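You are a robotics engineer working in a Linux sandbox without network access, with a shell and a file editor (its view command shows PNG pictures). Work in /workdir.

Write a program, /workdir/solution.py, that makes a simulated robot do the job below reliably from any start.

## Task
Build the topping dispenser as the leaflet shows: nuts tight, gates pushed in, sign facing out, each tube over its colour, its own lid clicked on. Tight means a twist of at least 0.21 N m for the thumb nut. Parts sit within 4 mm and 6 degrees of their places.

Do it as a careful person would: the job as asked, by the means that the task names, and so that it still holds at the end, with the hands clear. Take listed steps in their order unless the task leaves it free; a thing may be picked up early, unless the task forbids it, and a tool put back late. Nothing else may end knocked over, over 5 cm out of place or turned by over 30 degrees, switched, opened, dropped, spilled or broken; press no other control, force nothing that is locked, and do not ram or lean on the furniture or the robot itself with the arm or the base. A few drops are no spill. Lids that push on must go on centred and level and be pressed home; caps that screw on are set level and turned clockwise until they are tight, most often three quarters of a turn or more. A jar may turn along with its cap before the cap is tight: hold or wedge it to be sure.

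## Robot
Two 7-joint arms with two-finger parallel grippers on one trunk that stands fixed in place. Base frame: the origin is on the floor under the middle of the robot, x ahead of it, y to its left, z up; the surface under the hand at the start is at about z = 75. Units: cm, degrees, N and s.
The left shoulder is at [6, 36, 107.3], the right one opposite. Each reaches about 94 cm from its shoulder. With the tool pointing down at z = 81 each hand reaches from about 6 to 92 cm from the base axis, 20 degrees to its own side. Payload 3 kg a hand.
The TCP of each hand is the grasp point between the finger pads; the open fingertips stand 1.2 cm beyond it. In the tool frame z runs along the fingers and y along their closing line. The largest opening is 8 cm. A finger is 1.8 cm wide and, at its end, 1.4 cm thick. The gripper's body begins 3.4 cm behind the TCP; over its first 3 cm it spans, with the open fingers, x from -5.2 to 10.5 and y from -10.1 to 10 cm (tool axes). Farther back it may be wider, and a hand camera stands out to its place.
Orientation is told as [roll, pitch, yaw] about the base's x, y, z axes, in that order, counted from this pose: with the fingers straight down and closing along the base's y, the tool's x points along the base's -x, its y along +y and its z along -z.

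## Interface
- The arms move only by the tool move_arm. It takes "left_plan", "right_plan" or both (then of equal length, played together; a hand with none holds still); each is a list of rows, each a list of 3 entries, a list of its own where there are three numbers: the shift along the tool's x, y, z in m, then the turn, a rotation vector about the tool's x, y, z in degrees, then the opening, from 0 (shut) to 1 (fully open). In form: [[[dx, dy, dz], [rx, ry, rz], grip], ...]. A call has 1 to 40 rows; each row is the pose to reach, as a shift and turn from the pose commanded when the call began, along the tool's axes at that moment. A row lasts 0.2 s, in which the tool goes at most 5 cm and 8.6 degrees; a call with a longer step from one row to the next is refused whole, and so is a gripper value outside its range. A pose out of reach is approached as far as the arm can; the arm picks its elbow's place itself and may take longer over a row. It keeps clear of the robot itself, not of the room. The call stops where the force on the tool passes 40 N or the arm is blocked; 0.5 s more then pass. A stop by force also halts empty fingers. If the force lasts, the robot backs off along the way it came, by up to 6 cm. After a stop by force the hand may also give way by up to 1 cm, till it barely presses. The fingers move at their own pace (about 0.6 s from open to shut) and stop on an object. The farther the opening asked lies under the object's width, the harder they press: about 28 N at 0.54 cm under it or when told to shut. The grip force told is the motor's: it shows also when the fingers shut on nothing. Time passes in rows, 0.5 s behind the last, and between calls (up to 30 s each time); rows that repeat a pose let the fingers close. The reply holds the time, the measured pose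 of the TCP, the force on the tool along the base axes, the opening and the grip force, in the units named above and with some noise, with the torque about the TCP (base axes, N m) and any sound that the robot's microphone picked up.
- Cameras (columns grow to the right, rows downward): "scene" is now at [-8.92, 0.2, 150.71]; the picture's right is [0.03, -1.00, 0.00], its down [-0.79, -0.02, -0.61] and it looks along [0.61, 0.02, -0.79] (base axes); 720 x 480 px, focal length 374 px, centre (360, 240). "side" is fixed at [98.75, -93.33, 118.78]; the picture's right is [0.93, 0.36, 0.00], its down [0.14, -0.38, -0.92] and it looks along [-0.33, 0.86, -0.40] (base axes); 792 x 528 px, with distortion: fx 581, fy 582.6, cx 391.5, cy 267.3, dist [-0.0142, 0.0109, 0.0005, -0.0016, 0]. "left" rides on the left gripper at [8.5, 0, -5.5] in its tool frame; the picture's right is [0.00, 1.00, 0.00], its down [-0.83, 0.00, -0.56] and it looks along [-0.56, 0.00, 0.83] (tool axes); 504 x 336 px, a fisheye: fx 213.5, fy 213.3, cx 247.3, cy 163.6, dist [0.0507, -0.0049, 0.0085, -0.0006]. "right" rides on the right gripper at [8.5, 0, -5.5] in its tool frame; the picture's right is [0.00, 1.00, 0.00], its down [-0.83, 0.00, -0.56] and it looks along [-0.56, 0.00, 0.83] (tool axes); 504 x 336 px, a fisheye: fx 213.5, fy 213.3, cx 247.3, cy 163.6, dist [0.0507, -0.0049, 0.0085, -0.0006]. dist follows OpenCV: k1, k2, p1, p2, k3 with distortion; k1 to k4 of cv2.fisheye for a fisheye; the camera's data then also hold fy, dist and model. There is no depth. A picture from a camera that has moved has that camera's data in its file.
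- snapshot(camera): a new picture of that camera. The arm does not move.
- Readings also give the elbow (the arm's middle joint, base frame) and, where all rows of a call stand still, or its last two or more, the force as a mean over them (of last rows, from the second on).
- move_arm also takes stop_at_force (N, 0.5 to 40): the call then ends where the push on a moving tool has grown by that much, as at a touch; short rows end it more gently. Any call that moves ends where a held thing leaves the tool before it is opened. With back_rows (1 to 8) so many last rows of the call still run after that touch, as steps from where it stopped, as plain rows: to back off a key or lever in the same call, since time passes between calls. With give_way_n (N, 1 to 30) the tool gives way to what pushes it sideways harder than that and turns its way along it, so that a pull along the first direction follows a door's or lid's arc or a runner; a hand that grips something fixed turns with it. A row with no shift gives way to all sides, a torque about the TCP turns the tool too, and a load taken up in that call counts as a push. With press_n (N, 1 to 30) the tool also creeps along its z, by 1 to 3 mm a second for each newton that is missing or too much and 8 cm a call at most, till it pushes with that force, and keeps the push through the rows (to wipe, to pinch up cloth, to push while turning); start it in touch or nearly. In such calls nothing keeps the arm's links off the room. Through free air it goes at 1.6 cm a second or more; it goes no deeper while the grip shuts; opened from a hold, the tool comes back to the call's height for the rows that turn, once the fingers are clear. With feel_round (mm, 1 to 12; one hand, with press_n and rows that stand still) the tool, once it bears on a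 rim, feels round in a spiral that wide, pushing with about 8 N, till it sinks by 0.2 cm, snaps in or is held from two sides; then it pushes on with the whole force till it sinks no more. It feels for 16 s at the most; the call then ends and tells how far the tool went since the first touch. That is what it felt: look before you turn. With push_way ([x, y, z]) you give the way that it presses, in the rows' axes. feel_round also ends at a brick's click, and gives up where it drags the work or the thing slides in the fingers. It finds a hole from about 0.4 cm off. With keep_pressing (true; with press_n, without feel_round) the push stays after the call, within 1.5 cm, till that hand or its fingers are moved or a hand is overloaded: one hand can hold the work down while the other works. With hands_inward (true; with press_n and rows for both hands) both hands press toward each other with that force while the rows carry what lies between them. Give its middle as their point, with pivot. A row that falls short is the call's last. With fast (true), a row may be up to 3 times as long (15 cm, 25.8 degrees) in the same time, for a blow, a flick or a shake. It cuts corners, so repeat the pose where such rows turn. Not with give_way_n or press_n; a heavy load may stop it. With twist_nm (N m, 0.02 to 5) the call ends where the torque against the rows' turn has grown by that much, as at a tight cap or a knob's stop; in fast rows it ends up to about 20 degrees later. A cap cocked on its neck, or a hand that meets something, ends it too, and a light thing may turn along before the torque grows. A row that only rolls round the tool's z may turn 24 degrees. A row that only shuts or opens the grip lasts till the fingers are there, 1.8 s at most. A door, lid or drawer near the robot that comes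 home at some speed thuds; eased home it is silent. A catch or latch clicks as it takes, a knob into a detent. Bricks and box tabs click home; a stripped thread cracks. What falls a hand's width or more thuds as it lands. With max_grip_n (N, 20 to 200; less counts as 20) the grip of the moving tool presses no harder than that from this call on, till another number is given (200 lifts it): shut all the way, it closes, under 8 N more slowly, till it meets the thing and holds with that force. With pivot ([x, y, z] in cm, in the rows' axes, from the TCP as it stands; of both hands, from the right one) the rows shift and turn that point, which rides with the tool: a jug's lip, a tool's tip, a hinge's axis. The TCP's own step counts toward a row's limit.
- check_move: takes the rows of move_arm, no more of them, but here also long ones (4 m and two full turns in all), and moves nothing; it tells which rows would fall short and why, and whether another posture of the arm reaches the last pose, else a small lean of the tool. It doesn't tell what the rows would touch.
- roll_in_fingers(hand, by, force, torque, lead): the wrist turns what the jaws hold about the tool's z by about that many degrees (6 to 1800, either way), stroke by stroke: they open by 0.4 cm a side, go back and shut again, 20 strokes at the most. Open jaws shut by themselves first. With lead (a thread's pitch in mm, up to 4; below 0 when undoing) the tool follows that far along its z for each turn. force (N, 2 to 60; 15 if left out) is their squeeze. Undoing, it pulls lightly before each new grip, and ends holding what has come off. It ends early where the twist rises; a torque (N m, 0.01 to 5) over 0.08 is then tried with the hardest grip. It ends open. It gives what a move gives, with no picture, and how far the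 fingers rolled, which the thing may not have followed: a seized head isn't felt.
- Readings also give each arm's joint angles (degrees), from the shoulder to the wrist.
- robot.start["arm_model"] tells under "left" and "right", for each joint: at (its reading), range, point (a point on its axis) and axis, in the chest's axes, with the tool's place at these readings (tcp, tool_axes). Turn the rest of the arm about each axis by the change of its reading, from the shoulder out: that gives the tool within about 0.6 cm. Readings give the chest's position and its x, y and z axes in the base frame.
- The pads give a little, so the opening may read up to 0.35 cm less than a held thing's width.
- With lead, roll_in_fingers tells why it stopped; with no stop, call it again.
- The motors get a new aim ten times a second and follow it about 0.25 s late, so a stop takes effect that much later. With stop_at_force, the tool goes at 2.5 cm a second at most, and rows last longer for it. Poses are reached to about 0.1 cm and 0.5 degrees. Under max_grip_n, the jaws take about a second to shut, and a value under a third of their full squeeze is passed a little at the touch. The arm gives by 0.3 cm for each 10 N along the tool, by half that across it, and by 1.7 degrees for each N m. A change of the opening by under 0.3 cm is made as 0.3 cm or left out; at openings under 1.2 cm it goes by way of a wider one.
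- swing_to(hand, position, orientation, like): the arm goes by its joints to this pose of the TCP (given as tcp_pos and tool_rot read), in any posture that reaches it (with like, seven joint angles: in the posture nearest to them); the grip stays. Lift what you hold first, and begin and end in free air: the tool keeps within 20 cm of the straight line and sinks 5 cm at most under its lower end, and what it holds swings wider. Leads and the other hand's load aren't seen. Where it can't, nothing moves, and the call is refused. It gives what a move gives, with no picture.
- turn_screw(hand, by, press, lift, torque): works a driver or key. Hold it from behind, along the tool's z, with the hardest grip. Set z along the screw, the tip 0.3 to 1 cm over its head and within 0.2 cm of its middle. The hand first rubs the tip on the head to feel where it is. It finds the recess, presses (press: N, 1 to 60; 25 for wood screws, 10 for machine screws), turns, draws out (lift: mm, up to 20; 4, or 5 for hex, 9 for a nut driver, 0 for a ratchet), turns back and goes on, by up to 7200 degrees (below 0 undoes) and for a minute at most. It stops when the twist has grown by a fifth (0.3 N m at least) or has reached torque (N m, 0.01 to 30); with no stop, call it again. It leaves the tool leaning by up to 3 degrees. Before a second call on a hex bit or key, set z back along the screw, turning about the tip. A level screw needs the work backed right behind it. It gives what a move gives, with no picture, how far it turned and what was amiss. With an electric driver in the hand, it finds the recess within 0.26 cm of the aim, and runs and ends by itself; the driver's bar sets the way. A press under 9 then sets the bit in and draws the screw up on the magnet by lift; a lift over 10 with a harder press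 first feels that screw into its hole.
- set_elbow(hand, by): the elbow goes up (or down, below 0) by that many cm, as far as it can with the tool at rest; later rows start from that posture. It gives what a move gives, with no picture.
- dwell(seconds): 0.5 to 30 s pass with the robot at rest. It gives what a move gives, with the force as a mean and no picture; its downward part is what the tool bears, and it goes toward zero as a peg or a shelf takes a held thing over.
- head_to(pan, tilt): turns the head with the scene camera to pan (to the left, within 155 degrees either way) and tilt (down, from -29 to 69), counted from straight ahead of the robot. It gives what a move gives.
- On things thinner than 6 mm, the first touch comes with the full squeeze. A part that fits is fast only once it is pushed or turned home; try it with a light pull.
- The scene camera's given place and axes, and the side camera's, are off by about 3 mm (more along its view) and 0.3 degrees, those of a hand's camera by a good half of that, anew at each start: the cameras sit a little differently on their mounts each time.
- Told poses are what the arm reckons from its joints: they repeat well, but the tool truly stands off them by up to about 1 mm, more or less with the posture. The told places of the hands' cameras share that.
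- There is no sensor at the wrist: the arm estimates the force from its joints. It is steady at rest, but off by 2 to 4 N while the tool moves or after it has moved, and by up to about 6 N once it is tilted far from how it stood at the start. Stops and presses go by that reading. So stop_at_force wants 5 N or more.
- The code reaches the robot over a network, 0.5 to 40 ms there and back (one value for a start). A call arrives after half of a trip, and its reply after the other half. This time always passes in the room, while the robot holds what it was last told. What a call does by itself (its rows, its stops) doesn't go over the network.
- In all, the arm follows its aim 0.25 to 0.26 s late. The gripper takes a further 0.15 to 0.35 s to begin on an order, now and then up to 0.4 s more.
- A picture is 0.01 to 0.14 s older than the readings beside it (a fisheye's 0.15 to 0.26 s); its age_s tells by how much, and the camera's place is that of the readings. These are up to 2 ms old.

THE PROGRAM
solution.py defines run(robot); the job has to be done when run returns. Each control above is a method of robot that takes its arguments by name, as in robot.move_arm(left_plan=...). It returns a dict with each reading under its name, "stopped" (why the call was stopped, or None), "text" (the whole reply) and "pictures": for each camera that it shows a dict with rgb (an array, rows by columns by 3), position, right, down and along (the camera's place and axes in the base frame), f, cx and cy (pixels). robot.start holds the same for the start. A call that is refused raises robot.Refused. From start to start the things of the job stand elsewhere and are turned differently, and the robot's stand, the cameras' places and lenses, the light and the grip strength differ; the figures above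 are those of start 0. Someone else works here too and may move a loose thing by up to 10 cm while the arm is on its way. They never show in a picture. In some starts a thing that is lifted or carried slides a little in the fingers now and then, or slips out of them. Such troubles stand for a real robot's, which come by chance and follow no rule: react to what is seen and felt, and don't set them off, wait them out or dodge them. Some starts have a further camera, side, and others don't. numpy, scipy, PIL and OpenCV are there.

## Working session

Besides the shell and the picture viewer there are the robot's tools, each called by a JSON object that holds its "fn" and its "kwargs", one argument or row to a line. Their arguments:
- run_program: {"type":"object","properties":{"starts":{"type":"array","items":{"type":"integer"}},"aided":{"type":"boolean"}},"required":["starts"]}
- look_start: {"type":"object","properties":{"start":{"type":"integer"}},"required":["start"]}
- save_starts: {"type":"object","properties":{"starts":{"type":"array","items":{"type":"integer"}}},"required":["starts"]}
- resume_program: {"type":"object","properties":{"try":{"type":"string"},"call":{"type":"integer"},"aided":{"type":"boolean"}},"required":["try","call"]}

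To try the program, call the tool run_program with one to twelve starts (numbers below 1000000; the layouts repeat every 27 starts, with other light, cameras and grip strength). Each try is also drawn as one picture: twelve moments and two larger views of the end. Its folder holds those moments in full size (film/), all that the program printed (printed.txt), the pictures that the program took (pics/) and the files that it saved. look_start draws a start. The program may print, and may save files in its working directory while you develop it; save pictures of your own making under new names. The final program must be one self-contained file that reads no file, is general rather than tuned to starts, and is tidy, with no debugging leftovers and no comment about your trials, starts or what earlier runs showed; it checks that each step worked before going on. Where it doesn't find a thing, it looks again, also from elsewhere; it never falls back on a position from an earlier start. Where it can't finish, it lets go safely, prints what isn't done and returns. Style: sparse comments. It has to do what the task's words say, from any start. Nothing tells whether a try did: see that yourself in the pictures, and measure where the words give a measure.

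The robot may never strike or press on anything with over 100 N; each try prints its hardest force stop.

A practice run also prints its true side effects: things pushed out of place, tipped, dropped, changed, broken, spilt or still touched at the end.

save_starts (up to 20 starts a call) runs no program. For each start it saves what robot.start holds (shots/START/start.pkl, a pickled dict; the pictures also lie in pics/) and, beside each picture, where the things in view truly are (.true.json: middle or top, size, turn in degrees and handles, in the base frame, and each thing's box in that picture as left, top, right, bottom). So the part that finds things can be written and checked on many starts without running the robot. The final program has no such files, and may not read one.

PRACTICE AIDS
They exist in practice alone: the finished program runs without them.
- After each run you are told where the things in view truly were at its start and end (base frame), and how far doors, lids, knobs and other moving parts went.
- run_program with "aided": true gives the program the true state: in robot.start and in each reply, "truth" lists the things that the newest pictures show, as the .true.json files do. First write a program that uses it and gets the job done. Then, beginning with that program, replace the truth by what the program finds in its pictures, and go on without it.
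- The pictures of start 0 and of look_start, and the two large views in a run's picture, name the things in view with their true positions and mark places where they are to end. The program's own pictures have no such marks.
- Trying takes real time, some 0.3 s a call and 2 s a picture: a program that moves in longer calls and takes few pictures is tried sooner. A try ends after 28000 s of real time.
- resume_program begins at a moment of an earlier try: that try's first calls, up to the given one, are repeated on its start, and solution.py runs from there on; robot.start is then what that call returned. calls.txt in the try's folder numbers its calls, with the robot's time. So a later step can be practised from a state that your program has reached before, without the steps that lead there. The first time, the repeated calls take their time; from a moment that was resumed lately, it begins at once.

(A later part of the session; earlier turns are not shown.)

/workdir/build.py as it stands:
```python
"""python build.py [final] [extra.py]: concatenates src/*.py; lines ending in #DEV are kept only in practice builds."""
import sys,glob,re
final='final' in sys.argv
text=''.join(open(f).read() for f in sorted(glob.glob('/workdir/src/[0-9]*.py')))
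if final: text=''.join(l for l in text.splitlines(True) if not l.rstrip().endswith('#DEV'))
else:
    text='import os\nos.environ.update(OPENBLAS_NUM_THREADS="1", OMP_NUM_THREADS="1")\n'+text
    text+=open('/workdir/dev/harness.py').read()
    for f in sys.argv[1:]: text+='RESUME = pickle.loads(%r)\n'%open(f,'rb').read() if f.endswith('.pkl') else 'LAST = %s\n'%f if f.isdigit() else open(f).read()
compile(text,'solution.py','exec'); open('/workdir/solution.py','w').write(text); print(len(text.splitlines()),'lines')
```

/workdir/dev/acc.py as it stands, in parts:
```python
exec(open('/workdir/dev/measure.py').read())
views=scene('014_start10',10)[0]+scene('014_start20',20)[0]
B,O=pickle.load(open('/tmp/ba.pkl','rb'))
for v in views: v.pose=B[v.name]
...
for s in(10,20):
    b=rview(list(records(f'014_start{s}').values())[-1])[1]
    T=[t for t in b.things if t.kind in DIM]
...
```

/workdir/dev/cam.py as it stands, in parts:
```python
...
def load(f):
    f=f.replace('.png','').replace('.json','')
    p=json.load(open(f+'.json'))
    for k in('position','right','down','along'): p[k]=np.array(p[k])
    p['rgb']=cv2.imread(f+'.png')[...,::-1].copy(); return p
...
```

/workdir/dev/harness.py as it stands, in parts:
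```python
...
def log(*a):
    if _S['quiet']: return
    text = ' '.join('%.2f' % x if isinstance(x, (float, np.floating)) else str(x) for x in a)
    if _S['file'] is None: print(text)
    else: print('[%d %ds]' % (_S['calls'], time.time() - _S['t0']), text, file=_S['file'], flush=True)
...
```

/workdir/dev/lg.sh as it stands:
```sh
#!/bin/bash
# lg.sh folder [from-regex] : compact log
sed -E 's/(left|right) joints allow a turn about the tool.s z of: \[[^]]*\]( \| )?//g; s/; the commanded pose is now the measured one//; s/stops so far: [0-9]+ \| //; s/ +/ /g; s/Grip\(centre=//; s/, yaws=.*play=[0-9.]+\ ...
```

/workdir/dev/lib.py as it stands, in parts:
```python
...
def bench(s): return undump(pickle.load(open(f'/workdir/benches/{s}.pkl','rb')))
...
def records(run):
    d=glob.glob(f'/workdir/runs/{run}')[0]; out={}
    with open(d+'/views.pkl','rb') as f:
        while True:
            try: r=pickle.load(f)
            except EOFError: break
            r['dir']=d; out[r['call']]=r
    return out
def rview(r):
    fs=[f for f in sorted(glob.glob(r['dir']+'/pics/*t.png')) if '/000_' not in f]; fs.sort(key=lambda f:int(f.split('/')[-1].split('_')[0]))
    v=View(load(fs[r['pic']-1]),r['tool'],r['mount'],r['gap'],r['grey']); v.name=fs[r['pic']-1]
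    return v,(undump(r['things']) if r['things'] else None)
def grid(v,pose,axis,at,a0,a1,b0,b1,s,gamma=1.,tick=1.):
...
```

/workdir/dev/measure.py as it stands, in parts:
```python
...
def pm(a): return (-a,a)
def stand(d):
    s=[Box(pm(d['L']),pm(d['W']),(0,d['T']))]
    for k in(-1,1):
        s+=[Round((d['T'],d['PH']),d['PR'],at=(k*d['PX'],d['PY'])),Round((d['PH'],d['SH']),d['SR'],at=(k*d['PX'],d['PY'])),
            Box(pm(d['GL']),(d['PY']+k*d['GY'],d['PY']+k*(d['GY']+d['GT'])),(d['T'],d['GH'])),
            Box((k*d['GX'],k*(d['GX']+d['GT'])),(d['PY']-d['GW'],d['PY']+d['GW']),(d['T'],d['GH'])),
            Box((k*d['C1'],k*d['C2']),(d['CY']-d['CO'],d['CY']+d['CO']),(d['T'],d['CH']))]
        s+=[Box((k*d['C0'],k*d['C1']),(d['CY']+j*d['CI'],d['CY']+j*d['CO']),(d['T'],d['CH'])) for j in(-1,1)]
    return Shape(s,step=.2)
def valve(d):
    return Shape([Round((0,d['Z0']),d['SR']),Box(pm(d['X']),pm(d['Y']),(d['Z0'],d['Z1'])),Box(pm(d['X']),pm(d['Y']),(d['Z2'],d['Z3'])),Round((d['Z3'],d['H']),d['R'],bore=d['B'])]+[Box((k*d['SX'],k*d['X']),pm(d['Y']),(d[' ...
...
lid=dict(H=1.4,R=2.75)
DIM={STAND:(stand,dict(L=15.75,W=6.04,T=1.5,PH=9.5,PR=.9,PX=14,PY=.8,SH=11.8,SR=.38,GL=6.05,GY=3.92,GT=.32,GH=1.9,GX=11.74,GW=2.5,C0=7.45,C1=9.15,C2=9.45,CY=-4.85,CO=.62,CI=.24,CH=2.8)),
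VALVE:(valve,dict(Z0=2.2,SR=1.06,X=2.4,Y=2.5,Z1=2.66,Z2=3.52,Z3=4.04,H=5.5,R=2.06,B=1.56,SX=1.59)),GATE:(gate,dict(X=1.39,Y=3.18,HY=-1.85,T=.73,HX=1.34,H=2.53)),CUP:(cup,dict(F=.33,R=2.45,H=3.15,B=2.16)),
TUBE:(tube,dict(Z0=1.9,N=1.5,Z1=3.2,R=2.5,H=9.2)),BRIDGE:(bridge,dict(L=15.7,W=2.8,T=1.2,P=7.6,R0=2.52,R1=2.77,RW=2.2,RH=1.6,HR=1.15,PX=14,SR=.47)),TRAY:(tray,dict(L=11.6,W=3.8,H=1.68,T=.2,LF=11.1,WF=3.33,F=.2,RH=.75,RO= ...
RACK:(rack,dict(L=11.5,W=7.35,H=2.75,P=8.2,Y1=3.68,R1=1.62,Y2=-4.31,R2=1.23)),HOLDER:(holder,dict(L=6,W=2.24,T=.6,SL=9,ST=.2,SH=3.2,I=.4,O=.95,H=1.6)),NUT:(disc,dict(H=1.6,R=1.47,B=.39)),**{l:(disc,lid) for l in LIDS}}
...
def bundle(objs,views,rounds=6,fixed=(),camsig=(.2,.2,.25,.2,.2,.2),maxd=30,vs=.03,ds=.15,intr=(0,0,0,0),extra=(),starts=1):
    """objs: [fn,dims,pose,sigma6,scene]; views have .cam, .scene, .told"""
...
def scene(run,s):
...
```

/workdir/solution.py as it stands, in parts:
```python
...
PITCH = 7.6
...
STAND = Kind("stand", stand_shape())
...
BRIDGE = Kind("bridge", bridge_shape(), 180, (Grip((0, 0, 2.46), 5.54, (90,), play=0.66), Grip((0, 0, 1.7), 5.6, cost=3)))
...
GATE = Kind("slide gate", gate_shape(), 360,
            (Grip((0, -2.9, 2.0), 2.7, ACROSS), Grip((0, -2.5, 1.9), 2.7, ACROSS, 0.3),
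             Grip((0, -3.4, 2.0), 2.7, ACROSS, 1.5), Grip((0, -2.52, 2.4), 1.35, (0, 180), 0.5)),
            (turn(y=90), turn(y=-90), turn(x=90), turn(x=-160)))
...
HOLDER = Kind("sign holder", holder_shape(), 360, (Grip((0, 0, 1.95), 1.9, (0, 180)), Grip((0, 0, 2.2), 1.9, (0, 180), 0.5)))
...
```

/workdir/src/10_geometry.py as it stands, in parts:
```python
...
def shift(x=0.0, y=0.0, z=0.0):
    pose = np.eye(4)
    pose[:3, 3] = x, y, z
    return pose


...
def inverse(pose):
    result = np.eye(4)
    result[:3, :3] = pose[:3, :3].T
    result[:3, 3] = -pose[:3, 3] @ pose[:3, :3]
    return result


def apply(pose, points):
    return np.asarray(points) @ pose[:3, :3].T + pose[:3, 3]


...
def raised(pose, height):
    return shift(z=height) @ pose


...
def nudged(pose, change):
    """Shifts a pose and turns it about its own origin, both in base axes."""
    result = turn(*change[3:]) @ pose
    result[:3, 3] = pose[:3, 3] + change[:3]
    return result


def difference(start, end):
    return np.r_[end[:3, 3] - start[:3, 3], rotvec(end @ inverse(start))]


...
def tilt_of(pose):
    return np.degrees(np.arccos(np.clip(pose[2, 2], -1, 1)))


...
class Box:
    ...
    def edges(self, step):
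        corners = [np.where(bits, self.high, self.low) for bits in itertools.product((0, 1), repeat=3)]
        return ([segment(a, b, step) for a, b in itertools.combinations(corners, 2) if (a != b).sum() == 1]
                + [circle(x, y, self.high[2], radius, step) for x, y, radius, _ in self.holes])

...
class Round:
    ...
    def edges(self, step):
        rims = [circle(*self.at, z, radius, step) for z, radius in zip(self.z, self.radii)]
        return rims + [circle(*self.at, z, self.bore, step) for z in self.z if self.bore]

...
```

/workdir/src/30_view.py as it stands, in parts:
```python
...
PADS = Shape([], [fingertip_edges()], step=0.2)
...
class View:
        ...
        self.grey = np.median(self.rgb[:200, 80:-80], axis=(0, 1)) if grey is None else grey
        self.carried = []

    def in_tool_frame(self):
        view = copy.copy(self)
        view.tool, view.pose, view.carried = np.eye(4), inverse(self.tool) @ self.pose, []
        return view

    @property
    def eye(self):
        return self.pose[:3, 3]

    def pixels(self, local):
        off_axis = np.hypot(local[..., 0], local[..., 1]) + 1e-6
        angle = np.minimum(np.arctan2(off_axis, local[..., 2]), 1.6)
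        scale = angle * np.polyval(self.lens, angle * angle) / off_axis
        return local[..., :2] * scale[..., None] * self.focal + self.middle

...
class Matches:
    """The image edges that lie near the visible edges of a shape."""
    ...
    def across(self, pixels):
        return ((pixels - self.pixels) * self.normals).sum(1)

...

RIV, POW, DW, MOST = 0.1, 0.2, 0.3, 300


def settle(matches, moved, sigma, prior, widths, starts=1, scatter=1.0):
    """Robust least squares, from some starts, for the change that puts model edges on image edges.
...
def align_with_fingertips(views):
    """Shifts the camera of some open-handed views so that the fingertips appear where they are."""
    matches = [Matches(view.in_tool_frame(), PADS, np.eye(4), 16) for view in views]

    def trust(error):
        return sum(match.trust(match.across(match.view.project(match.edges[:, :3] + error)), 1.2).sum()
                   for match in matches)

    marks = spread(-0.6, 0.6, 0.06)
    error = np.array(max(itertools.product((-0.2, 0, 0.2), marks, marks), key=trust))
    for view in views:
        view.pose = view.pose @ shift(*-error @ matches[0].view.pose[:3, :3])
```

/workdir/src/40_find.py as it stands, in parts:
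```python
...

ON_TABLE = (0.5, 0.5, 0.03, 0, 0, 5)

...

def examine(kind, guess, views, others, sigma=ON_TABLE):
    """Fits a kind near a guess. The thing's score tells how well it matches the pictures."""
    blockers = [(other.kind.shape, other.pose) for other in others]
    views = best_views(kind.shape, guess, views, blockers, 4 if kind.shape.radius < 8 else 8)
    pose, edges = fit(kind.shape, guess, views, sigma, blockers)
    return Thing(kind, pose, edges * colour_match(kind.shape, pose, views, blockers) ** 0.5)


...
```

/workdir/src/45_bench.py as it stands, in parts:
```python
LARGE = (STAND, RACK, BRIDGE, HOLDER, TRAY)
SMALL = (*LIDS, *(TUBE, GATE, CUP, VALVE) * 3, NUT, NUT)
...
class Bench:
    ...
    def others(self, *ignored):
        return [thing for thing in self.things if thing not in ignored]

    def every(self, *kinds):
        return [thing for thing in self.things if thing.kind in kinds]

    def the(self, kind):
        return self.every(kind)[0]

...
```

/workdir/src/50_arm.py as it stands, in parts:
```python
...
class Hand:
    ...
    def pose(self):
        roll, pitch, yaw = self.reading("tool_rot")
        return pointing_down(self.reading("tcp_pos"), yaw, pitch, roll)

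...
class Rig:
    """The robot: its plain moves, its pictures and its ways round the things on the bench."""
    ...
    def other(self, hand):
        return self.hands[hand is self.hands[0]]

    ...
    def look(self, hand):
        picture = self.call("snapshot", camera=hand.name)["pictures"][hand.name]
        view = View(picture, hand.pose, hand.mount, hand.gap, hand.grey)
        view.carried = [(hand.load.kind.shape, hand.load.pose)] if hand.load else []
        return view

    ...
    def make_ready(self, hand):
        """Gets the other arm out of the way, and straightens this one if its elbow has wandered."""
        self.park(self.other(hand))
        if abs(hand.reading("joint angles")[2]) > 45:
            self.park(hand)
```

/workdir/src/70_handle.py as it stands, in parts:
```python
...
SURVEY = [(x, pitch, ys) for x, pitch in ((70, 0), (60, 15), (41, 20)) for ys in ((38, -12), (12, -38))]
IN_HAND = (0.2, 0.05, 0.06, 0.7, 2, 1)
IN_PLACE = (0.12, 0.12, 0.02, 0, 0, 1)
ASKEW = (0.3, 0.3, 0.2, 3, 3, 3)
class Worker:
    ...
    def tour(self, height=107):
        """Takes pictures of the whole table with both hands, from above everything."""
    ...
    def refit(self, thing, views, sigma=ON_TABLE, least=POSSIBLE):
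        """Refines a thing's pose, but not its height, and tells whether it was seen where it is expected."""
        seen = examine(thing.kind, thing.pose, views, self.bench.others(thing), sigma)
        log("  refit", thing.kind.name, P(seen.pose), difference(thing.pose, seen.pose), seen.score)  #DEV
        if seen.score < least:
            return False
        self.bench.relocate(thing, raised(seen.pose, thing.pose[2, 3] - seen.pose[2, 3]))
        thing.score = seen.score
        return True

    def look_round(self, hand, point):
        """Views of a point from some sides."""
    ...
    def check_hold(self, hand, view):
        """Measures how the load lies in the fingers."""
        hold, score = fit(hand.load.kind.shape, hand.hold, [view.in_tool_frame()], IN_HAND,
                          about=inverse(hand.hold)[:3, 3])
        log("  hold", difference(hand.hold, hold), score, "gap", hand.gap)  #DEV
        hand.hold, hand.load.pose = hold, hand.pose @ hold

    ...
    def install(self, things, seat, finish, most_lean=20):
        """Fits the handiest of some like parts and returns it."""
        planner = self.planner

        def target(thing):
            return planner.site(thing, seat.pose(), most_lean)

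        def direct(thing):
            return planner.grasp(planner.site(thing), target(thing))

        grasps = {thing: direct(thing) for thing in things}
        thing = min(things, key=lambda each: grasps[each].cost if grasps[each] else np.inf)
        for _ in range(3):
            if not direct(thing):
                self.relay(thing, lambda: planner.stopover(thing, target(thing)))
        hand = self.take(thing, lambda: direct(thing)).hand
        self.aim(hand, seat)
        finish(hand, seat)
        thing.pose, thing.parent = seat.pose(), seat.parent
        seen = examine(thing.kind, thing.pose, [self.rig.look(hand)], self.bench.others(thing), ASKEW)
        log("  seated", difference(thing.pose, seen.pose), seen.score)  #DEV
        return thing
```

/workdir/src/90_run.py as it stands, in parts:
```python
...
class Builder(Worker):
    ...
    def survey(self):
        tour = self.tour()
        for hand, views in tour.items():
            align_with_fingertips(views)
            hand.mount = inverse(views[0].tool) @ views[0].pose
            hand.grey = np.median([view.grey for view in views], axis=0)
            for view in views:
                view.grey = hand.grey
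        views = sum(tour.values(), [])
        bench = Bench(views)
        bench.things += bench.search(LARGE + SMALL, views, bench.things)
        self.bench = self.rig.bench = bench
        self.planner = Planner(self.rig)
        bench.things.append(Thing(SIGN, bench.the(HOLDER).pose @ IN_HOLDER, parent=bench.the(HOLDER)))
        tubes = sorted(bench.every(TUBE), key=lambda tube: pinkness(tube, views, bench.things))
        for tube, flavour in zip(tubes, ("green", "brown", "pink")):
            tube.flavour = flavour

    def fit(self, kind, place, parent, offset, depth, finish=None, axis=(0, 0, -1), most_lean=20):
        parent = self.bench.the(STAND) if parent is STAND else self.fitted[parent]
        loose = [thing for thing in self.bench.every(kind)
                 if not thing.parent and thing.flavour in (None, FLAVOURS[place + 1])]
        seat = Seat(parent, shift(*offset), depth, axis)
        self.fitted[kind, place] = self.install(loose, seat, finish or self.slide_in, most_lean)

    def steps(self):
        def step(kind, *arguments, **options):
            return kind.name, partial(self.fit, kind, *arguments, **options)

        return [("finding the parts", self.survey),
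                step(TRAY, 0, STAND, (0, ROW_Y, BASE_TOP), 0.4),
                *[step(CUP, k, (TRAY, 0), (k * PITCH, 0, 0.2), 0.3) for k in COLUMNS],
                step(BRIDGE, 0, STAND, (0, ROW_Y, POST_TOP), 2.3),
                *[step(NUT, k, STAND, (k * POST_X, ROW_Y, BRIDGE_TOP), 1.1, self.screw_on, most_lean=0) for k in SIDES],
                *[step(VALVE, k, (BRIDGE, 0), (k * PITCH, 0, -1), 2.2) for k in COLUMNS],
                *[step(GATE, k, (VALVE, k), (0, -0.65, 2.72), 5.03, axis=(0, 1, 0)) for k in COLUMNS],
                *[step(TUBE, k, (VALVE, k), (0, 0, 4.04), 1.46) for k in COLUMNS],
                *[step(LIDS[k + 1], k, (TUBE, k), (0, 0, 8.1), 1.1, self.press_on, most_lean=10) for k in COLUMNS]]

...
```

```bash
cd /workdir && python - <<'EOF'
p='src/30_view.py'; s=open(p).read()
s=s.replace("RIV, POW, DW, MOST = 0.1, 0.2, 0.3, 300\n\n\n","").replace("RIV","0.1").replace("POW","0.3").replace("DW","0.5").replace("MOST","300")
s=s.replace('''    @property
    def eye(self):''','''    def remount(self, correction):
        self.pose = self.pose @ correction
        vars(self).pop("plan", None)

    @property
    def eye(self):''')
s=s.replace("        view.pose = view.pose @ shift(*-error @ matches[0].view.pose[:3, :3])\n","        view.remount(shift(*-error @ matches[0].view.pose[:3, :3]))\n")
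s+='''

def calibrate(cameras, things):
    """Corrects cameras, each a list of open-handed views, so that they agree on the things and the fingertips."""
    sigma = np.array([[0.1, 0.1, 0.15, 0.2, 0.2, 0.2]] * len(cameras) + [[0.2, 0.2, 0, 0, 0, 1]] * len(things))
    for widths in ([2.5, 1.8], [1.4, 1], [0.8]):
        sightings = []
        for c, views in enumerate(cameras):
            sightings += [(c, c, Matches(view, PADS, view.tool, 5)) for view in views[:6]]
            for t, thing in enumerate(things, len(cameras)):
                blockers = [(other.kind.shape, other.pose) for other in things if other is not thing]
                sightings += [(c, t, Matches(view, thing.kind.shape, thing.pose, 5, blockers)) for view in views
                              if np.linalg.norm(view.eye - thing.centre) < 50 and tilt_of(thing.pose) < 1
                              and thing.kind.shape.radius < 19]

        def moved(change):
            changes, result = change.reshape(-1, 6), []
            for c, t, match in sightings:
                pixels = match.pixels
                if changes[[c, t]].any():
                    place = match.view.tool if t == c else nudged(things[t - len(cameras)].pose, changes[t])
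                    camera = match.view.pose @ nudged(np.eye(4), changes[c])
                    pixels = match.view.pixels(apply(inverse(camera) @ place, match.edges[:, :3]))
                result.append(match.across(pixels))
            return result

        best = settle([match for _, _, match in sightings], moved, sigma.ravel(), 0 * sigma.ravel(), widths)
        for views, change in zip(cameras, best.reshape(-1, 6)):
            for view in views:
                view.remount(nudged(np.eye(4), change))
        for thing, change in zip(things, best.reshape(-1, 6)[len(cameras):]):
            thing.pose = nudged(thing.pose, change)
'''
open(p,'w').write(s)
EOF
cat > /tmp/t3.py <<'EOF'
exec(open('/workdir/dev/measure.py').read())
B,O=pickle.load(open('/tmp/ba.pkl','rb'))
s=int(sys.argv[1])
for extra in(0,3,6,99):
    views=scene(f'014_start{s}',s)[0]; b=rview(list(records(f'014_start{s}').values())[-1])[1]
    cams=[[v for v in views if h in v.cam][:6+extra] for h in('left','right')]
    for c in cams: align_with_fingertips(c)
    def rep(tag):
        for c in cams:
            v=c[0]; out=[]
            for q in((0,0,1),(0,0,8),(8,0,15),(0,14,5)):
                P0=apply(v.tool,q); d=v.pose[:3,:3]@apply(inverse(B[v.name]),P0); e=v.eye+d*(P0[2]-v.eye[2])/d[2]-P0; out.append(np.hypot(*e[:2]))
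            print(tag,v.cam,difference(np.eye(4),inverse(B[v.name])@v.pose),np.array(out))
    if not extra: rep('tips')
    t0=time.time(); calibrate(cams,b.things); rep('%d %.0fs'%(extra,time.time()-t0))
EOF
(python /tmp/t3.py 10 > /tmp/o0.txt & python /tmp/t3.py 20 > /tmp/o1.txt; wait); cat /tmp/o0.txt /tmp/o1.txt
```

```text
tips 10left [ 0.05  0.04  0.12  0.17 -0.09  0.1 ] [0.06 0.02 0.06 0.12]
tips 10right [ 0.04 -0.03 -0.01  0.14 -0.16 -0.06] [0.09 0.08 0.08 0.14]
0 3s 10left [-0.01 -0.02  0.06 -0.06  0.01 -0.15] [0.04 0.01 0.05 0.11]
0 3s 10right [-0.06 -0.04  0.1  -0.21  0.28 -0.03] [0.05 0.03 0.09 0.03]
3 4s 10left [-0.02  0.12 -0.11  0.11  0.12 -0.05] [0.22 0.1  0.   0.25]
3 4s 10right [-0.03  0.03  0.15 -0.03  0.19  0.02] [0.02 0.06 0.12 0.08]
6 8s 10left [-0.02  0.17 -0.2   0.12  0.12 -0.04] [0.34 0.16 0.01 0.42]
6 8s 10right [0.02 0.07 0.21 0.01 0.09 0.02] [0.03 0.09 0.17 0.13]
99 14s 10left [-0.01  0.14 -0.19  0.06  0.09 -0.03] [0.31 0.14 0.02 0.39]
99 14s 10right [0.01 0.07 0.23 0.02 0.08 0.01] [0.02 0.1  0.18 0.16]
tips 20left [ 0.01  0.09  0.1   0.05 -0.02  0.16] [0.07 0.1  0.12 0.14]
tips 20right [-0.02  0.05  0.06  0.02 -0.05 -0.12] [0.05 0.06 0.09 0.09]
0 3s 20left [ 0.02  0.04  0.04 -0.12 -0.06 -0.1 ] [0.08 0.09 0.1  0.05]
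0 3s 20right [-0.06 -0.    0.03 -0.13  0.15 -0.01] [0.03 0.04 0.06 0.03]
3 4s 20left [-0.01  0.03  0.02 -0.21  0.03 -0.07] [0.1  0.11 0.11 0.08]
3 4s 20right [-0.04 -0.02  0.04 -0.09  0.19  0.11] [0.03 0.02 0.06 0.05]
6 8s 20left [-0.01  0.04  0.01 -0.19  0.02 -0.03] [0.11 0.11 0.1  0.11]
6 8s 20right [-0.02 -0.07  0.08 -0.15  0.16  0.06] [0.1  0.04 0.06 0.04]
99 14s 20left [-0.03  0.03 -0.01 -0.18  0.03 -0.01] [0.12 0.1  0.09 0.12]
99 14s 20right [ 0.04 -0.09  0.11 -0.15  0.06  0.02] [0.15 0.08 0.08 0.11]
```

```bash
cd /workdir && sed -i 's/^    cams=\[\[/    for v in views: v.pose=v.told\n    cams=[[/' /tmp/t3.py; (python /tmp/t3.py 10 > /tmp/o0.txt & python /tmp/t3.py 20 > /tmp/o1.txt; wait); cat /tmp/o0.txt /tmp/o1.txt
```

```text
tips 10left [ 0.03  0.06  0.09  0.17 -0.09  0.1 ] [0.   0.03 0.05 0.1 ]
tips 10right [ 0.03 -0.   -0.01  0.14 -0.19 -0.08] [0.04 0.06 0.07 0.12]
0 3s 10left [-0.01 -0.02  0.07 -0.08  0.   -0.14] [0.05 0.01 0.06 0.12]
0 3s 10right [-0.06 -0.02  0.09 -0.16  0.27 -0.03] [0.02 0.04 0.09 0.02]
3 5s 10left [-0.02 -0.    0.03 -0.    0.09 -0.13] [0.02 0.   0.03 0.06]
3 5s 10right [-0.03  0.01  0.04 -0.01  0.12  0.05] [0.01 0.01 0.04 0.03]
6 7s 10left [-0.01 -0.    0.02 -0.02  0.07 -0.07] [0.01 0.01 0.02 0.02]
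6 7s 10right [-0.02  0.01  0.02 -0.01  0.08  0.01] [0.02 0.02 0.03 0.03]
99 13s 10left [-0.01  0.01 -0.01  0.    0.06 -0.05] [0.02 0.02 0.01 0.03]
99 13s 10right [-0.01  0.03 -0.02 -0.02  0.04 -0.02] [0.06 0.04 0.02 0.07]
tips 20left [-0.01  0.07  0.06  0.08 -0.06  0.17] [0.06 0.06 0.06 0.12]
tips 20right [-0.06  0.06  0.05  0.01 -0.05 -0.1 ] [0.08 0.1  0.12 0.12]
0 3s 20left [-0.   -0.    0.02 -0.08 -0.11 -0.09] [0.02 0.04 0.07 0.08]
0 3s 20right [-0.06 -0.01  0.01 -0.16  0.12  0.01] [0.05 0.05 0.06 0.04]
3 5s 20left [-0.02 -0.   -0.   -0.05  0.03 -0.05] [0.02 0.02 0.02 0.  ]
3 5s 20right [-0.07 -0.02 -0.02 -0.11  0.16  0.05] [0.05 0.03 0.02 0.05]
6 7s 20left [-0.01  0.   -0.01 -0.06  0.03 -0.02] [0.02 0.02 0.02 0.02]
6 7s 20right [-0.05 -0.02 -0.03 -0.12  0.1   0.03] [0.04 0.03 0.02 0.06]
99 13s 20left [-0.    0.   -0.02 -0.05 -0.01  0.02] [0.03 0.02 0.01 0.04]
99 13s 20right [-0.02 -0.01 -0.04 -0.08  0.05  0.01] [0.04 0.02 0.01 0.06]
```

```bash
cd /workdir
python - <<'EOF'
p='src/40_find.py'; s=open(p).read()
s=s.replace("ON_TABLE = (0.5, 0.5, 0.03, 0, 0, 5)","ON_TABLE = (0.4, 0.4, 0, 0, 0, 4)")
s=s.replace("def examine(kind, guess, views, others, sigma=ON_TABLE):","def examine(kind, guess, views, others, sigma=ON_TABLE, **search):").replace("fit(kind.shape, guess, views, sigma, blockers)","fit(kind.shape, guess, views, sigma, blockers, **search)")
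open(p,'w').write(s)
p='src/70_handle.py'; s=open(p).read()
s=s.replace('''IN_HAND = (0.2, 0.05, 0.06, 0.7, 2, 1)
IN_PLACE = (0.12, 0.12, 0.02, 0, 0, 1)''','''IN_HAND = (0.1, 0.03, 0, 0, 0, 0)
SLID = (0.3, 0.03, 0.3, 1, 4, 0.5)
IN_PLACE = (0.12, 0.12, 0, 0, 0, 1)''')
s=s.replace("self.bench.others(thing), sigma)\n","self.bench.others(thing), sigma, reach=15, starts=100)\n").replace("raised(seen.pose, thing.pose[2, 3] - seen.pose[2, 3]))","seen.pose)")
s=s.replace('''        hold, score = fit(hand.load.kind.shape, hand.hold, [view.in_tool_frame()], IN_HAND,
                          about=inverse(hand.hold)[:3, 3])
        log("  hold", difference(hand.hold, hold), score, "gap", hand.gap)  #DEV
''','''        firm, slid = [fit(hand.load.kind.shape, hand.hold, [view.in_tool_frame()], sigma, (), reach,
                          inverse(hand.hold)[:3, 3], 12 * reach) for sigma, reach in ((IN_HAND, 6), (SLID, 24))]
        log("  hold", difference(hand.hold, firm[0])[:2], firm[1], difference(hand.hold, slid[0]), slid[1], "gap", hand.gap)  #DEV
        hold, score = slid if slid[1] > firm[1] + 0.08 else firm
''')
s=s.replace("self.bench.others(thing), ASKEW)","self.bench.others(thing), ASKEW, reach=15, starts=100)")
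open(p,'w').write(s)
p='src/90_run.py'; s=open(p).read()
s=s.replace('''        tubes = sorted(''','''        for hand, own in tour.items():
            self.rig.make_ready(hand)
            own += self.look_round(hand, bench.the(STAND).centre + (0, 10 * hand.side, 0))
        views = sum(tour.values(), [])
        for thing in bench.every(*LARGE, *SMALL):
            self.refit(thing, views)
        calibrate(list(tour.values()), bench.things)
        for hand, own in tour.items():
            log("mount", difference(np.eye(4), inverse(hand.mount) @ inverse(own[0].tool) @ own[0].pose), len(own))  #DEV
            hand.mount = inverse(own[0].tool) @ own[0].pose
        tubes = sorted(''').replace("(k * PITCH, 0, 0.2), 0.3)","(k * PITCH, 0, TRAY_FLOOR), 0.5)")
open(p,'w').write(s)
EOF
cat > /tmp/lag.py <<'EOF'

_look1 = Rig.look
def _look2(self, hand):
    p0 = hand.pose; a = _look1(self, hand); time.sleep(.7); b = _look1(self, hand)
    g = [cv2.cvtColor(v.rgb, cv2.COLOR_RGB2GRAY).astype('u1') for v in (a, b)]
    pts = cv2.goodFeaturesToTrack(g[0][:200], 60, .05, 8)
    if pts is not None:
        q, ok, _ = cv2.calcOpticalFlowPyrLK(g[0], g[1], pts, None); d = (q - pts)[ok[:, 0] > 0, 0]
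        log('  lag', np.median(np.linalg.norm(d, axis=1)), np.median(d, 0), difference(p0, a.tool)[:3], difference(a.tool, b.tool))
    return b
Rig.look = _look2
EOF
python build.py /tmp/lag.py 2
```

```text
1836 lines
```

{"fn": "run_program", "kwargs": {
  "starts": [10,20]
}}

```text
start 10: the program ran to its end; ended at 138 s after 80 calls; force stops 0; side effects: td tray is still touched; picture: runs/015_start10/film.png
truly, at the start (base frame, cm): dispenser stand middle [63.2, 7.4, 80.9], turned 80.0 degrees; crumb tray middle [82.8, -14.1, 75.8], turned -119.0 degrees; dispenser bridge middle [50.0, 8.4, 75.8], turned 90.0 degrees; topping sign middle [65.3, -22.8, 76.9], turned 98.0 degrees; topping cup middle [59.7, -37.4, 76.6], turned -138.0 degrees; valve body middle [72.6, 47.6, 77.7], turned -49.0 degrees; slide gate middle [80.0, 28.8, 76.3], turned -125.0 degrees; chocolate chip tube middle [49.7, 60.7, 79.6], turned 16.0 degrees; topping cup middle [55.2, -18.7, 76.6], turned 55.0 degrees; valve body middle [57.8, 57.2, 77.7], turned 177.0 degrees; slide gate middle [37.8, 46.6, 76.3], turned -149.0 degrees; sprinkle tube middle [50.0, 31.2, 80.3], turned 90.0 degrees; topping cup middle [52.5, -27.6, 76.6], turned 173.0 degrees; valve body middle [65.1, 48.1, 77.7], turned -3.0 degrees; slide gate middle [82.9, 15.4, 76.3], turned 87.0 degrees; pistachio tube middle [69.7, 33.9, 79.6], turned -69.0 degrees
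truly, at the end (base frame, cm): dispenser stand middle [63.0, 7.2, 80.9], turned 81.0 degrees; crumb tray middle [62.3, 7.3, 77.6], turned -98.0 degrees; dispenser bridge middle [50.0, 8.4, 75.8], turned 90.0 degrees; topping sign middle [65.3, -22.8, 76.9], turned 98.0 degrees; topping cup middle [59.7, -37.4, 76.6], turned -138.0 degrees; valve body middle [72.6, 47.6, 77.7], turned -49.0 degrees; slide gate middle [80.0, 28.8, 76.3], turned -125.0 degrees; chocolate chip tube middle [49.7, 60.7, 79.6], turned 16.0 degrees; topping cup middle [55.2, -18.7, 76.6], turned 55.0 degrees; valve body middle [57.8, 57.2, 77.7], turned 177.0 degrees; slide gate middle [37.8, 46.6, 76.3], turned -149.0 degrees; sprinkle tube middle [50.0, 31.2, 80.3], turned 90.0 degrees; topping cup middle [52.5, -27.6, 76.6], turned 173.0 degrees; valve body middle [65.1, 48.1, 77.7], turned -3.0 degrees; slide gate middle [82.9, 15.4, 76.3], turned 87.0 degrees; pistachio tube middle [69.7, 33.9, 79.6], turned -69.0 degrees
n run
    Builder(robot).build()
    ~~~~~~~~~~~~~~~~~~~~^^
  File "solution.py", line 1745, in build
    step()
    ~~~~^^
  File "solution.py", line 1726, in fit
    self.fitted[kind, place] = self.install(loose, seat, finish or self.slide_in, most_lean)
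                               ~~~~~~~~~~~~^^^^^^^^^^^^^^^^^^^^^^^^^^^^^^^^^^^^^^^^^^^^^^^^^
  File "solution.py", line 1676, in install
    finish(hand, seat)
    ~~~~~~^^^^^^^^^^^^
  File "solution.py", line 1638, in slide_in
    raise Trouble(f"the {hand.load.kind.name} doesn't go home")
<run_path>.Trouble: the crumb tray doesn't go home

start 20: the program ran to its end; ended at 227 s after 132 calls; force stops 0; side effects: td cup1 is still touched; picture: runs/015_start20/film.png
truly, at the start (base frame, cm): dispenser stand middle [61.7, 5.9, 80.9], turned 86.0 degrees; crumb tray middle [85.5, -11.4, 75.8], turned -5.0 degrees; dispenser bridge middle [49.6, 9.0, 75.8], turned 90.0 degrees; topping sign middle [63.8, -22.4, 76.9], turned 110.0 degrees; topping cup middle [51.3, -16.3, 76.6], turned 160.0 degrees; valve body middle [58.0, 31.2, 78.3], turned 90.0 degrees; slide gate middle [66.2, 60.9, 76.3], turned -81.0 degrees; chocolate chip tube middle [48.4, 58.9, 79.6], turned -172.0 degrees; topping cup middle [60.5, -44.6, 76.6], turned 173.0 degrees; valve body middle [78.7, 23.1, 77.7], turned -106.0 degrees; slide gate middle [83.0, 34.1, 76.3], turned 165.0 degrees; sprinkle tube middle [50.0, 31.2, 80.3], turned 90.0 degrees; topping cup middle [31.7, -37.4, 76.6], turned 137.0 degrees; valve body middle [69.8, 50.1, 77.7], turned 60.0 degrees; slide gate middle [69.7, 40.6, 76.3], turned -134.0 degrees; pistachio tube middle [40.2, 40.6, 79.6], turned 118.0 degrees
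truly, at the end (base frame, cm): dispenser stand middle [61.5, 5.8, 80.9], turned 86.0 degrees; crumb tray middle [60.9, 5.9, 77.4], turned 86.0 degrees; dispenser bridge middle [49.6, 9.0, 75.8], turned 90.0 degrees; topping sign middle [63.8, -22.4, 76.9], turned 110.0 degrees; topping cup middle [51.3, -16.3, 76.6], turned 160.0 degrees; valve body middle [58.0, 31.2, 78.3], turned 90.0 degrees; slide gate middle [66.2, 60.9, 76.3], turned -81.0 degrees; chocolate chip tube middle [48.4, 58.9, 79.6], turned -172.0 degrees; topping cup middle [60.4, -1.9, 78.6], turned -110.0 degrees; valve body middle [78.7, 23.1, 77.7], turned -106.0 degrees; slide gate middle [83.0, 34.1, 76.3], turned 165.0 degrees; sprinkle tube middle [50.0, 31.2, 80.3], turned 90.0 degrees; topping cup middle [31.7, -37.4, 76.6], turned 137.0 degrees; valve body middle [69.8, 50.1, 77.7], turned 60.0 degrees; slide gate middle [69.7, 40.6, 76.3], turned -134.0 degrees; pistachio tube middle [40.2, 40.6, 79.6], turned 118.0 degrees
1749, in run
    Builder(robot).build()
    ~~~~~~~~~~~~~~~~~~~~^^
  File "solution.py", line 1745, in build
    step()
    ~~~~^^
  File "solution.py", line 1726, in fit
    self.fitted[kind, place] = self.install(loose, seat, finish or self.slide_in, most_lean)
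                               ~~~~~~~~~~~~^^^^^^^^^^^^^^^^^^^^^^^^^^^^^^^^^^^^^^^^^^^^^^^^^
  File "solution.py", line 1676, in install
    finish(hand, seat)
    ~~~~~~^^^^^^^^^^^^
  File "solution.py", line 1638, in slide_in
    raise Trouble(f"the {hand.load.kind.name} doesn't go home")
<run_path>.Trouble: the cup doesn't go home
```

```bash
cd /workdir && grep -h lag runs/015_start20/log.txt | cut -c1-140 | sed -n '1,4p;13,40p'; for s in 10 20; do dev/lg.sh runs/015_start$s "mount" | grep -v lag | grep '^\['; done
```

```text
[4 5s]   lag 0.49 [-0.24 -0.12] [0. 0. 0.] [0. 0. 0. 0. 0. 0.]
[6 7s]   lag 0.04 [ 0.02 -0.01] [0. 0. 0.] [0. 0. 0. 0. 0. 0.]
[9 11s]   lag 0.54 [-0.44 -0.22] [0. 0. 0.] [0. 0. 0. 0. 0. 0.]
[11 13s]   lag 0.14 [ 0.02 -0.01] [0. 0. 0.] [0. 0. 0. 0. 0. 0.]
[35 70s]   lag 0.08 [-0.02  0.02] [0. 0. 0.] [0. 0. 0. 0. 0. 0.]
[38 74s]   lag 0.29 [-0.09 -0.23] [0. 0. 0.] [0. 0. 0. 0. 0. 0.]
[41 80s]   lag 0.51 [ 0.03 -0.3 ] [0. 0. 0.] [0. 0. 0. 0. 0. 0.]
[46 88s]   lag 0.24 [0.08 0.05] [0. 0. 0.] [0. 0. 0. 0. 0. 0.]
[49 93s]   lag 0.10 [-0.05  0.04] [0. 0. 0.] [0. 0. 0. 0. 0. 0.]
[52 98s]   lag 0.42 [ 0.14 -0.1 ] [0. 0. 0.] [0. 0. 0. 0. 0. 0.]
[56 117s]   lag 0.74 [0.18 0.38] [0. 0. 0.] [0. 0. 0. 0. 0. 0.]
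[59 120s]   lag 18.85 [-8.47 -6.27] [0. 0. 0.] [0. 0. 0. 0. 0. 0.]
[61 122s]   lag 0.61 [ 0.1 -0.2] [0. 0. 0.] [0. 0. 0. 0. 0. 0.]
[64 126s]   lag 0.36 [-0.04  0.01] [0. 0. 0.] [0. 0. 0. 0. 0. 0.]
[67 131s]   lag 0.43 [ 0.05 -0.35] [0. 0. 0.] [0. 0. 0. 0. 0. 0.]
[70 136s]   lag 0.27 [ 0.12 -0.15] [0. 0. 0.] [0. 0. 0. 0. 0. 0.]
[74 144s]   lag 0.57 [0.07 0.47] [0. 0. 0.] [0. 0. 0. 0. 0. 0.]
[77 147s]   lag 1.16 [ 0.73 -0.72] [0. 0. 0.] [0. 0. 0. 0. 0. 0.]
[90 163s]   lag 0.37 [-0.1  -0.06] [0. 0. 0.] [0. 0. 0. 0. 0. 0.]
[93 168s]   lag 0.52 [-0.03  0.12] [0. 0. 0.] [0. 0. 0. 0. 0. 0.]
[103 200s]   lag 0.93 [-0.29 -0.23] [0. 0. 0.] [0. 0. 0. 0. 0. 0.]
[107 216s]   lag 0.36 [-0.03  0.06] [0. 0. 0.] [0. 0. 0. 0. 0. 0.]
[110 219s]   lag 0.57 [-0.18  0.21] [0. 0. 0.] [0. 0. 0. 0. 0. 0.]
[123 237s]   lag 0.30 [-0.14  0.05] [0. 0. 0.] [0. 0. 0. 0. 0. 0.]
[126 242s]   lag 1.74 [ 0.3  -1.57] [0. 0. 0.] [0. 0. 0. 0. 0. 0.]
[51] mount [-0.08 -0.06 -0.09 -0.23 0.23 -0.2 ] 9
[51] mount [-0.09 0.01 0.08 -0.24 0.38 0.14] 9
[51] STEP 1 crumb tray
[51] take crumb tray (82.62 -14.05 75.00|60.8 t0.0) right (0, 3.6, 2.15), width=0.3 lean 0 1.13
[52] set_elbow {'hand': 'right', 'by': 15} right [63.08, -2.76, 94.98] F [1.2, -1.2, 0.2] gap 8.01 right hand out of reach, approached as far as the arm can: row 1
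[55] refit crumb tray (82.75 -14.10 75.00|60.6 t0.0) [ 0.13 -0.04 0. 0. 0. -0.17] 0.64
[58] refit crumb tray (82.76 -14.08 75.00|60.4 t0.0) [ 0.01 0.02 0. 0. 0. -0.19] 0.65
[63] {'saf': 6} right [79.63, -12.3, 77.16] F [0.6, -2.2, 1.0] gap 1.90 
[67] gripped 0.25 37.1 [-0.2 -1.2 0.9] [ 0.02 0. 0.02 -0.35 0.2 -0.05]
[71] hold [ 0.03 -0.04] 0.54 [ 0. -0.03 0.02 -0.65 -0.51 -0.02] 0.62 gap 0.25
[71] refit stand (63.36 7.32 75.00|80.7 t0.0) [ 0.13 -0.02 0. 0. 0. 0.73] 0.43
[71] refit stand (63.36 7.32 75.00|80.7 t0.0) [0. 0. 0. 0. 0. 0.] 0.43
[74] hold [ 0. -0.] 0.53 [-0.03 0.01 0.02 -0.86 -0.48 -0.02] 0.62 gap 0.25
[74] refit stand (63.37 7.32 75.00|80.7 t0.0) [ 0. -0. 0. 0. 0. -0.02] 0.37
[79] {'saf': 7} right [58.96, 8.09, 78.79] F [-3.3, -0.7, 1.7] gap 0.25 stopped in row 7 (right hand): the force on the tool changed by as much as was asked; the commanded pose now lies on the row's line, as far along as the tool 
[79] short 0.24
[80] {'press_n': 10, 'feel_round': 4, 'push_way': [-0.01, 0.02, 1.0]} right [58.6, 7.86, 78.71] F [12.6, 2.5, 3.8] gap 0.28 the right tool went since the first touch: [-0.39, -0.28, -0.07]
[80] felt 0.21 [ 0.29 0.32 0.08 0.8 -1.06 -2.37]
[80] Traceback (most recent call last):
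[80] end; cpu 34.23
[52] mount [-0.01 -0.06 -0.07 -0.23 0.12 -0.19] 9
[52] mount [-0.03 -0.07 -0.03 -0.24 0.19 0.19] 9
[52] STEP 1 crumb tray
[52] take crumb tray (85.47 -11.39 75.00|174.4 t0.0) right (0, 3.6, 2.15), width=0.3 lean 10 2.34
[53] set_elbow {'hand': 'right', 'by': 15} right [61.62, -4.22, 95.02] F [0.9, -1.7, 1.6] gap 8.01 right hand out of reach, approached as far as the arm can: row 1
[56] refit crumb tray (85.59 -11.45 75.00|174.6 t0.0) [ 0.12 -0.06 0. 0. 0. 0.18] 0.63
[59] refit crumb tray (86.62 -11.28 75.00|175.8 t0.0) [1.03 0.17 0. 0. 0. 1.2 ] 0.19
[70] found again crumb tray [('(78.39 -17.66 75.00|174.4 t0.0)', np.float64(0.594927478054511))]
[70] take crumb tray (78.39 -17.66 75.00|174.4 t0.0) right (0, 3.6, 2.15), width=0.3 lean 0 0.88
[71] set_elbow {'hand': 'right', 'by': 15} right [79.85, -13.16, 94.98] F [-0.4, -2.0, 2.4] gap 8.01 right hand out of reach, approached as far as the arm can: row 1
[74] refit crumb tray (78.35 -17.67 75.00|174.4 t0.0) [-0.03 -0.01 0. 0. 0. -0.04] 0.61
[77] refit crumb tray (78.44 -17.65 75.00|174.4 t0.0) [0.09 0.02 0. 0. 0. 0.03] 0.62
[82] {'saf': 6} right [78.07, -21.18, 77.17] F [0.8, -1.6, 2.8] gap 1.94 
[86] gripped 0.26 37.2 [ 0.7 -2.3 2.4] [ 0.07 -0.03 0. 0.1 -0.01 0.3 ]
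[90] hold [0.15 0.03] 0.55 [0.14 0.04 0.02 0.56 0.06 0.32] 0.56 gap 0.26
[90] refit stand (61.64 6.00 75.00|85.3 t0.0) [-0.11 0.14 0. 0. 0. -0.99] 0.52
[90] refit stand (61.64 6.01 75.00|85.3 t0.0) [0. 0. 0. 0. 0. 0.08] 0.52
[93] hold [ 0. -0.01] 0.57 [-0.01 0.02 0.02 0.67 0.01 0.26] 0.56 gap 0.26
[93] refit stand (61.61 6.00 75.00|85.0 t0.0) [-0.03 -0.01 0. 0. 0. -0.35] 0.49
[98] {'saf': 7} right [64.52, 5.89, 78.89] F [1.4, -1.6, 4.3] gap 0.27 stopped in row 8 (right hand): the force on the tool changed by as much as was asked; the commanded pose now lies on the row's line, as far along as the tool g
[98] short 0.32
[99] {'press_n': 10, 'feel_round': 4, 'push_way': [0.0, -0.01, 1.0]} right [64.48, 5.63, 78.7] F [-2.0, -0.6, 4.0] gap 0.26 the right tool went since the first touch: [-0.07, -0.25, -0.08] | stopped in row 3 (right hand): it sank 
[99] felt 0.04 [ 0.26 0.02 0.19 1.39 -1.2 -1. ]
[103] seated [-0.05 -0.34 0.22 0.05 -0.41 0.95] 0.58
[103] STEP 2 cup
[103] take cup (60.55 -44.59 75.00|0.0 t0.0) right (0, 0, 3.25), width=4.9 lean 0 1.08
[104] set_elbow {'hand': 'right', 'by': 15} right [64.48, 5.66, 82.68] F [0.4, -0.6, 3.7] gap 1.46 right hand out of reach, approached as far as the arm can: row 1
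[107] refit pink lid (63.64 -37.02 75.00|0.0 t0.0) [-0.07 -0.1 0. 0. 0. 0. ] 0.74
[107] refit cup (60.52 -44.60 75.00|0.0 t0.0) [-0.02 -0. 0. 0. 0. 0.02] 0.68
[110] refit pink lid (63.63 -37.04 75.00|0.0 t0.0) [-0.01 -0.02 0. 0. 0. 0. ] 0.71
[110] refit cup (60.53 -44.61 75.00|0.0 t0.0) [ 0.01 -0.01 0. 0. 0. 0.01] 0.55
[115] {'saf': 6} right [60.52, -44.65, 78.22] F [-0.1, -2.3, 2.3] gap 6.48 
[119] gripped 4.76 36.6 [-0.4 -3.5 2. ] [ 0.01 0.02 0.01 -0.23 -0.46 -0.15]
[123] hold [-0.02 0.03] 0.51 [ 0.02 0.05 -0.04 -0.54 1.26 0. ] 0.54 gap 4.76
[123] refit stand (61.68 5.74 75.00|85.4 t0.0) [ 0.06 -0.26 0. 0. 0. 0.36] 0.53
[123] refit crumb tray (60.79 5.78 76.45|86.7 t0.0) [-0.16 -0.02 0. 0. 0. 1.35] 0.61
[126] hold [-0.04 0. ] 0.53 [-0. -0.04 -0.01 0.88 0.44 -0. ] 0.56 gap 4.76
[126] refit crumb tray (60.76 5.78 76.45|87.0 t0.0) [-0.03 0. 0. 0. 0. 0.28] 0.56
[131] {'saf': 7} right [60.42, -1.88, 80.24] F [0.6, -2.8, 2.9] gap 4.76 stopped in row 8 (right hand): the force on the tool changed by as much as was asked; the commanded pose now lies on the row's line, as far along as the tool
[131] short 0.29
[132] {'press_n': 10, 'feel_round': 4, 'push_way': [0.01, 0.0, 1.0]} right [60.38, -1.85, 80.23] F [-1.1, 1.0, 10.8] gap 4.76 the right tool went since the first touch: [-0.06, 0.01, 0.0]
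[132] felt 0.28 [-0. 0.05 0.01 -0.02 0.09 -3.9 ]
[132] Traceback (most recent call last):
[132] end; cpu 41.27
```

```bash
cd /workdir
python - <<'EOF'
p='dev/measure.py'; s=open(p).read()
a=s.index('def stand(d)'); b=s.index('def valve(d)')
s=s[:a]+s[a:b].replace("(d['T'],","(1.6,")+s[b:]
s=s.replace("L=15.75,W=6.04,T=1.5,PH=9.5,PR=.9,PX=14,PY=.8,SH=11.8,SR=.38,GL=6.05,GY=3.92,GT=.32,GH=1.9,GX=11.74,GW=2.5,C0=7.45,C1=9.15,C2=9.45,CY=-4.85,CO=.62,CI=.24,CH=2.8","L=15.72,W=6.02,T=1.5,PH=9.4,PR=.9,PX=14,PY=.75,SH=11.75,SR=.38,GL=6.03,GY=3.95,GT=.3,GH=2.0,GX=11.75,GW=2.5,C0=7.42,C1=9.1,C2=9.4,CY=-4.88,CO=.62,CI=.27,CH=2.85")
open(p,'w').write(s)
EOF
cat > /tmp/t1.py <<'EOF'
exec(open('/workdir/dev/measure.py').read())
exec(open('/workdir/src/30_view.py').read().replace('300','2500'))
views=scene('014_start10',10)[0]+scene('014_start20',20)[0]
B,O=pickle.load(open('/tmp/ba.pkl','rb'))
for v in views: v.told=B[v.name]
for s in(10,20):
    V=scene(f'015_start{s}',s)[0]
    for v in V: u=[u for u in views if u.cam==v.cam][0]; v.told=v.tool@inverse(u.tool)@u.told
    views+=V[25:36:2]
for k in(STAND,BRIDGE,VALVE,GATE,TUBE,HOLDER):
    fn,d=DIM[k]; objs=[[fn,d,o[2],[.08,.08,0,0,0,.3 if k.period else 0],o[1]] for o in O if o[0]==fn.__name__ and o[1]!=17]
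    bundle(objs,views,camsig=[0]*6,maxd=27,rounds=6,vs=0,ds=.06,starts=60)
EOF
python /tmp/t1.py | grep '='
```

```text
stand (63.21 7.36 75.00|79.9 t0.0) q 0.70 L=15.75 W=6.04 T=1.40 PH=9.32 PR=0.88 PX=14.00 PY=0.70 SH=11.71 SR=0.33 GL=6.02 GY=3.87 GT=0.21 GH=2.00 GX=11.67 GW=2.49 C0=7.40 C1=9.07 C2=9.38 CY=-4.91 CO=0.63 CI=0.32 CH=2.80
bridge (49.99 8.45 75.00|89.9 t0.0) q 0.76 L=15.68 W=2.79 T=1.15 P=7.53 R0=2.57 R1=2.76 RW=2.20 RH=1.52 HR=1.16 PX=13.96 SR=0.44
valve (57.80 57.23 75.01|176.2 t0.0) q 0.69 Z0=2.16 SR=1.06 X=2.43 Y=2.47 Z1=2.69 Z2=3.49 Z3=4.03 H=5.45 R=2.06 B=1.62 SX=1.57
gate (37.86 46.38 75.00|-149.1 t0.0) q 0.00 X=1.39 Y=3.17 HY=-1.90 T=0.67 HX=1.36 H=2.51
tube (49.72 60.83 75.00|0.0 t0.0) q 0.58 Z0=1.83 N=1.47 Z1=3.11 R=2.46 H=9.17
holder (65.25 -22.86 74.99|97.6 t0.0) q 0.75 L=5.99 W=2.19 T=0.52 SL=8.98 ST=0.21 SH=3.13 I=0.24 O=0.92 H=1.42
```

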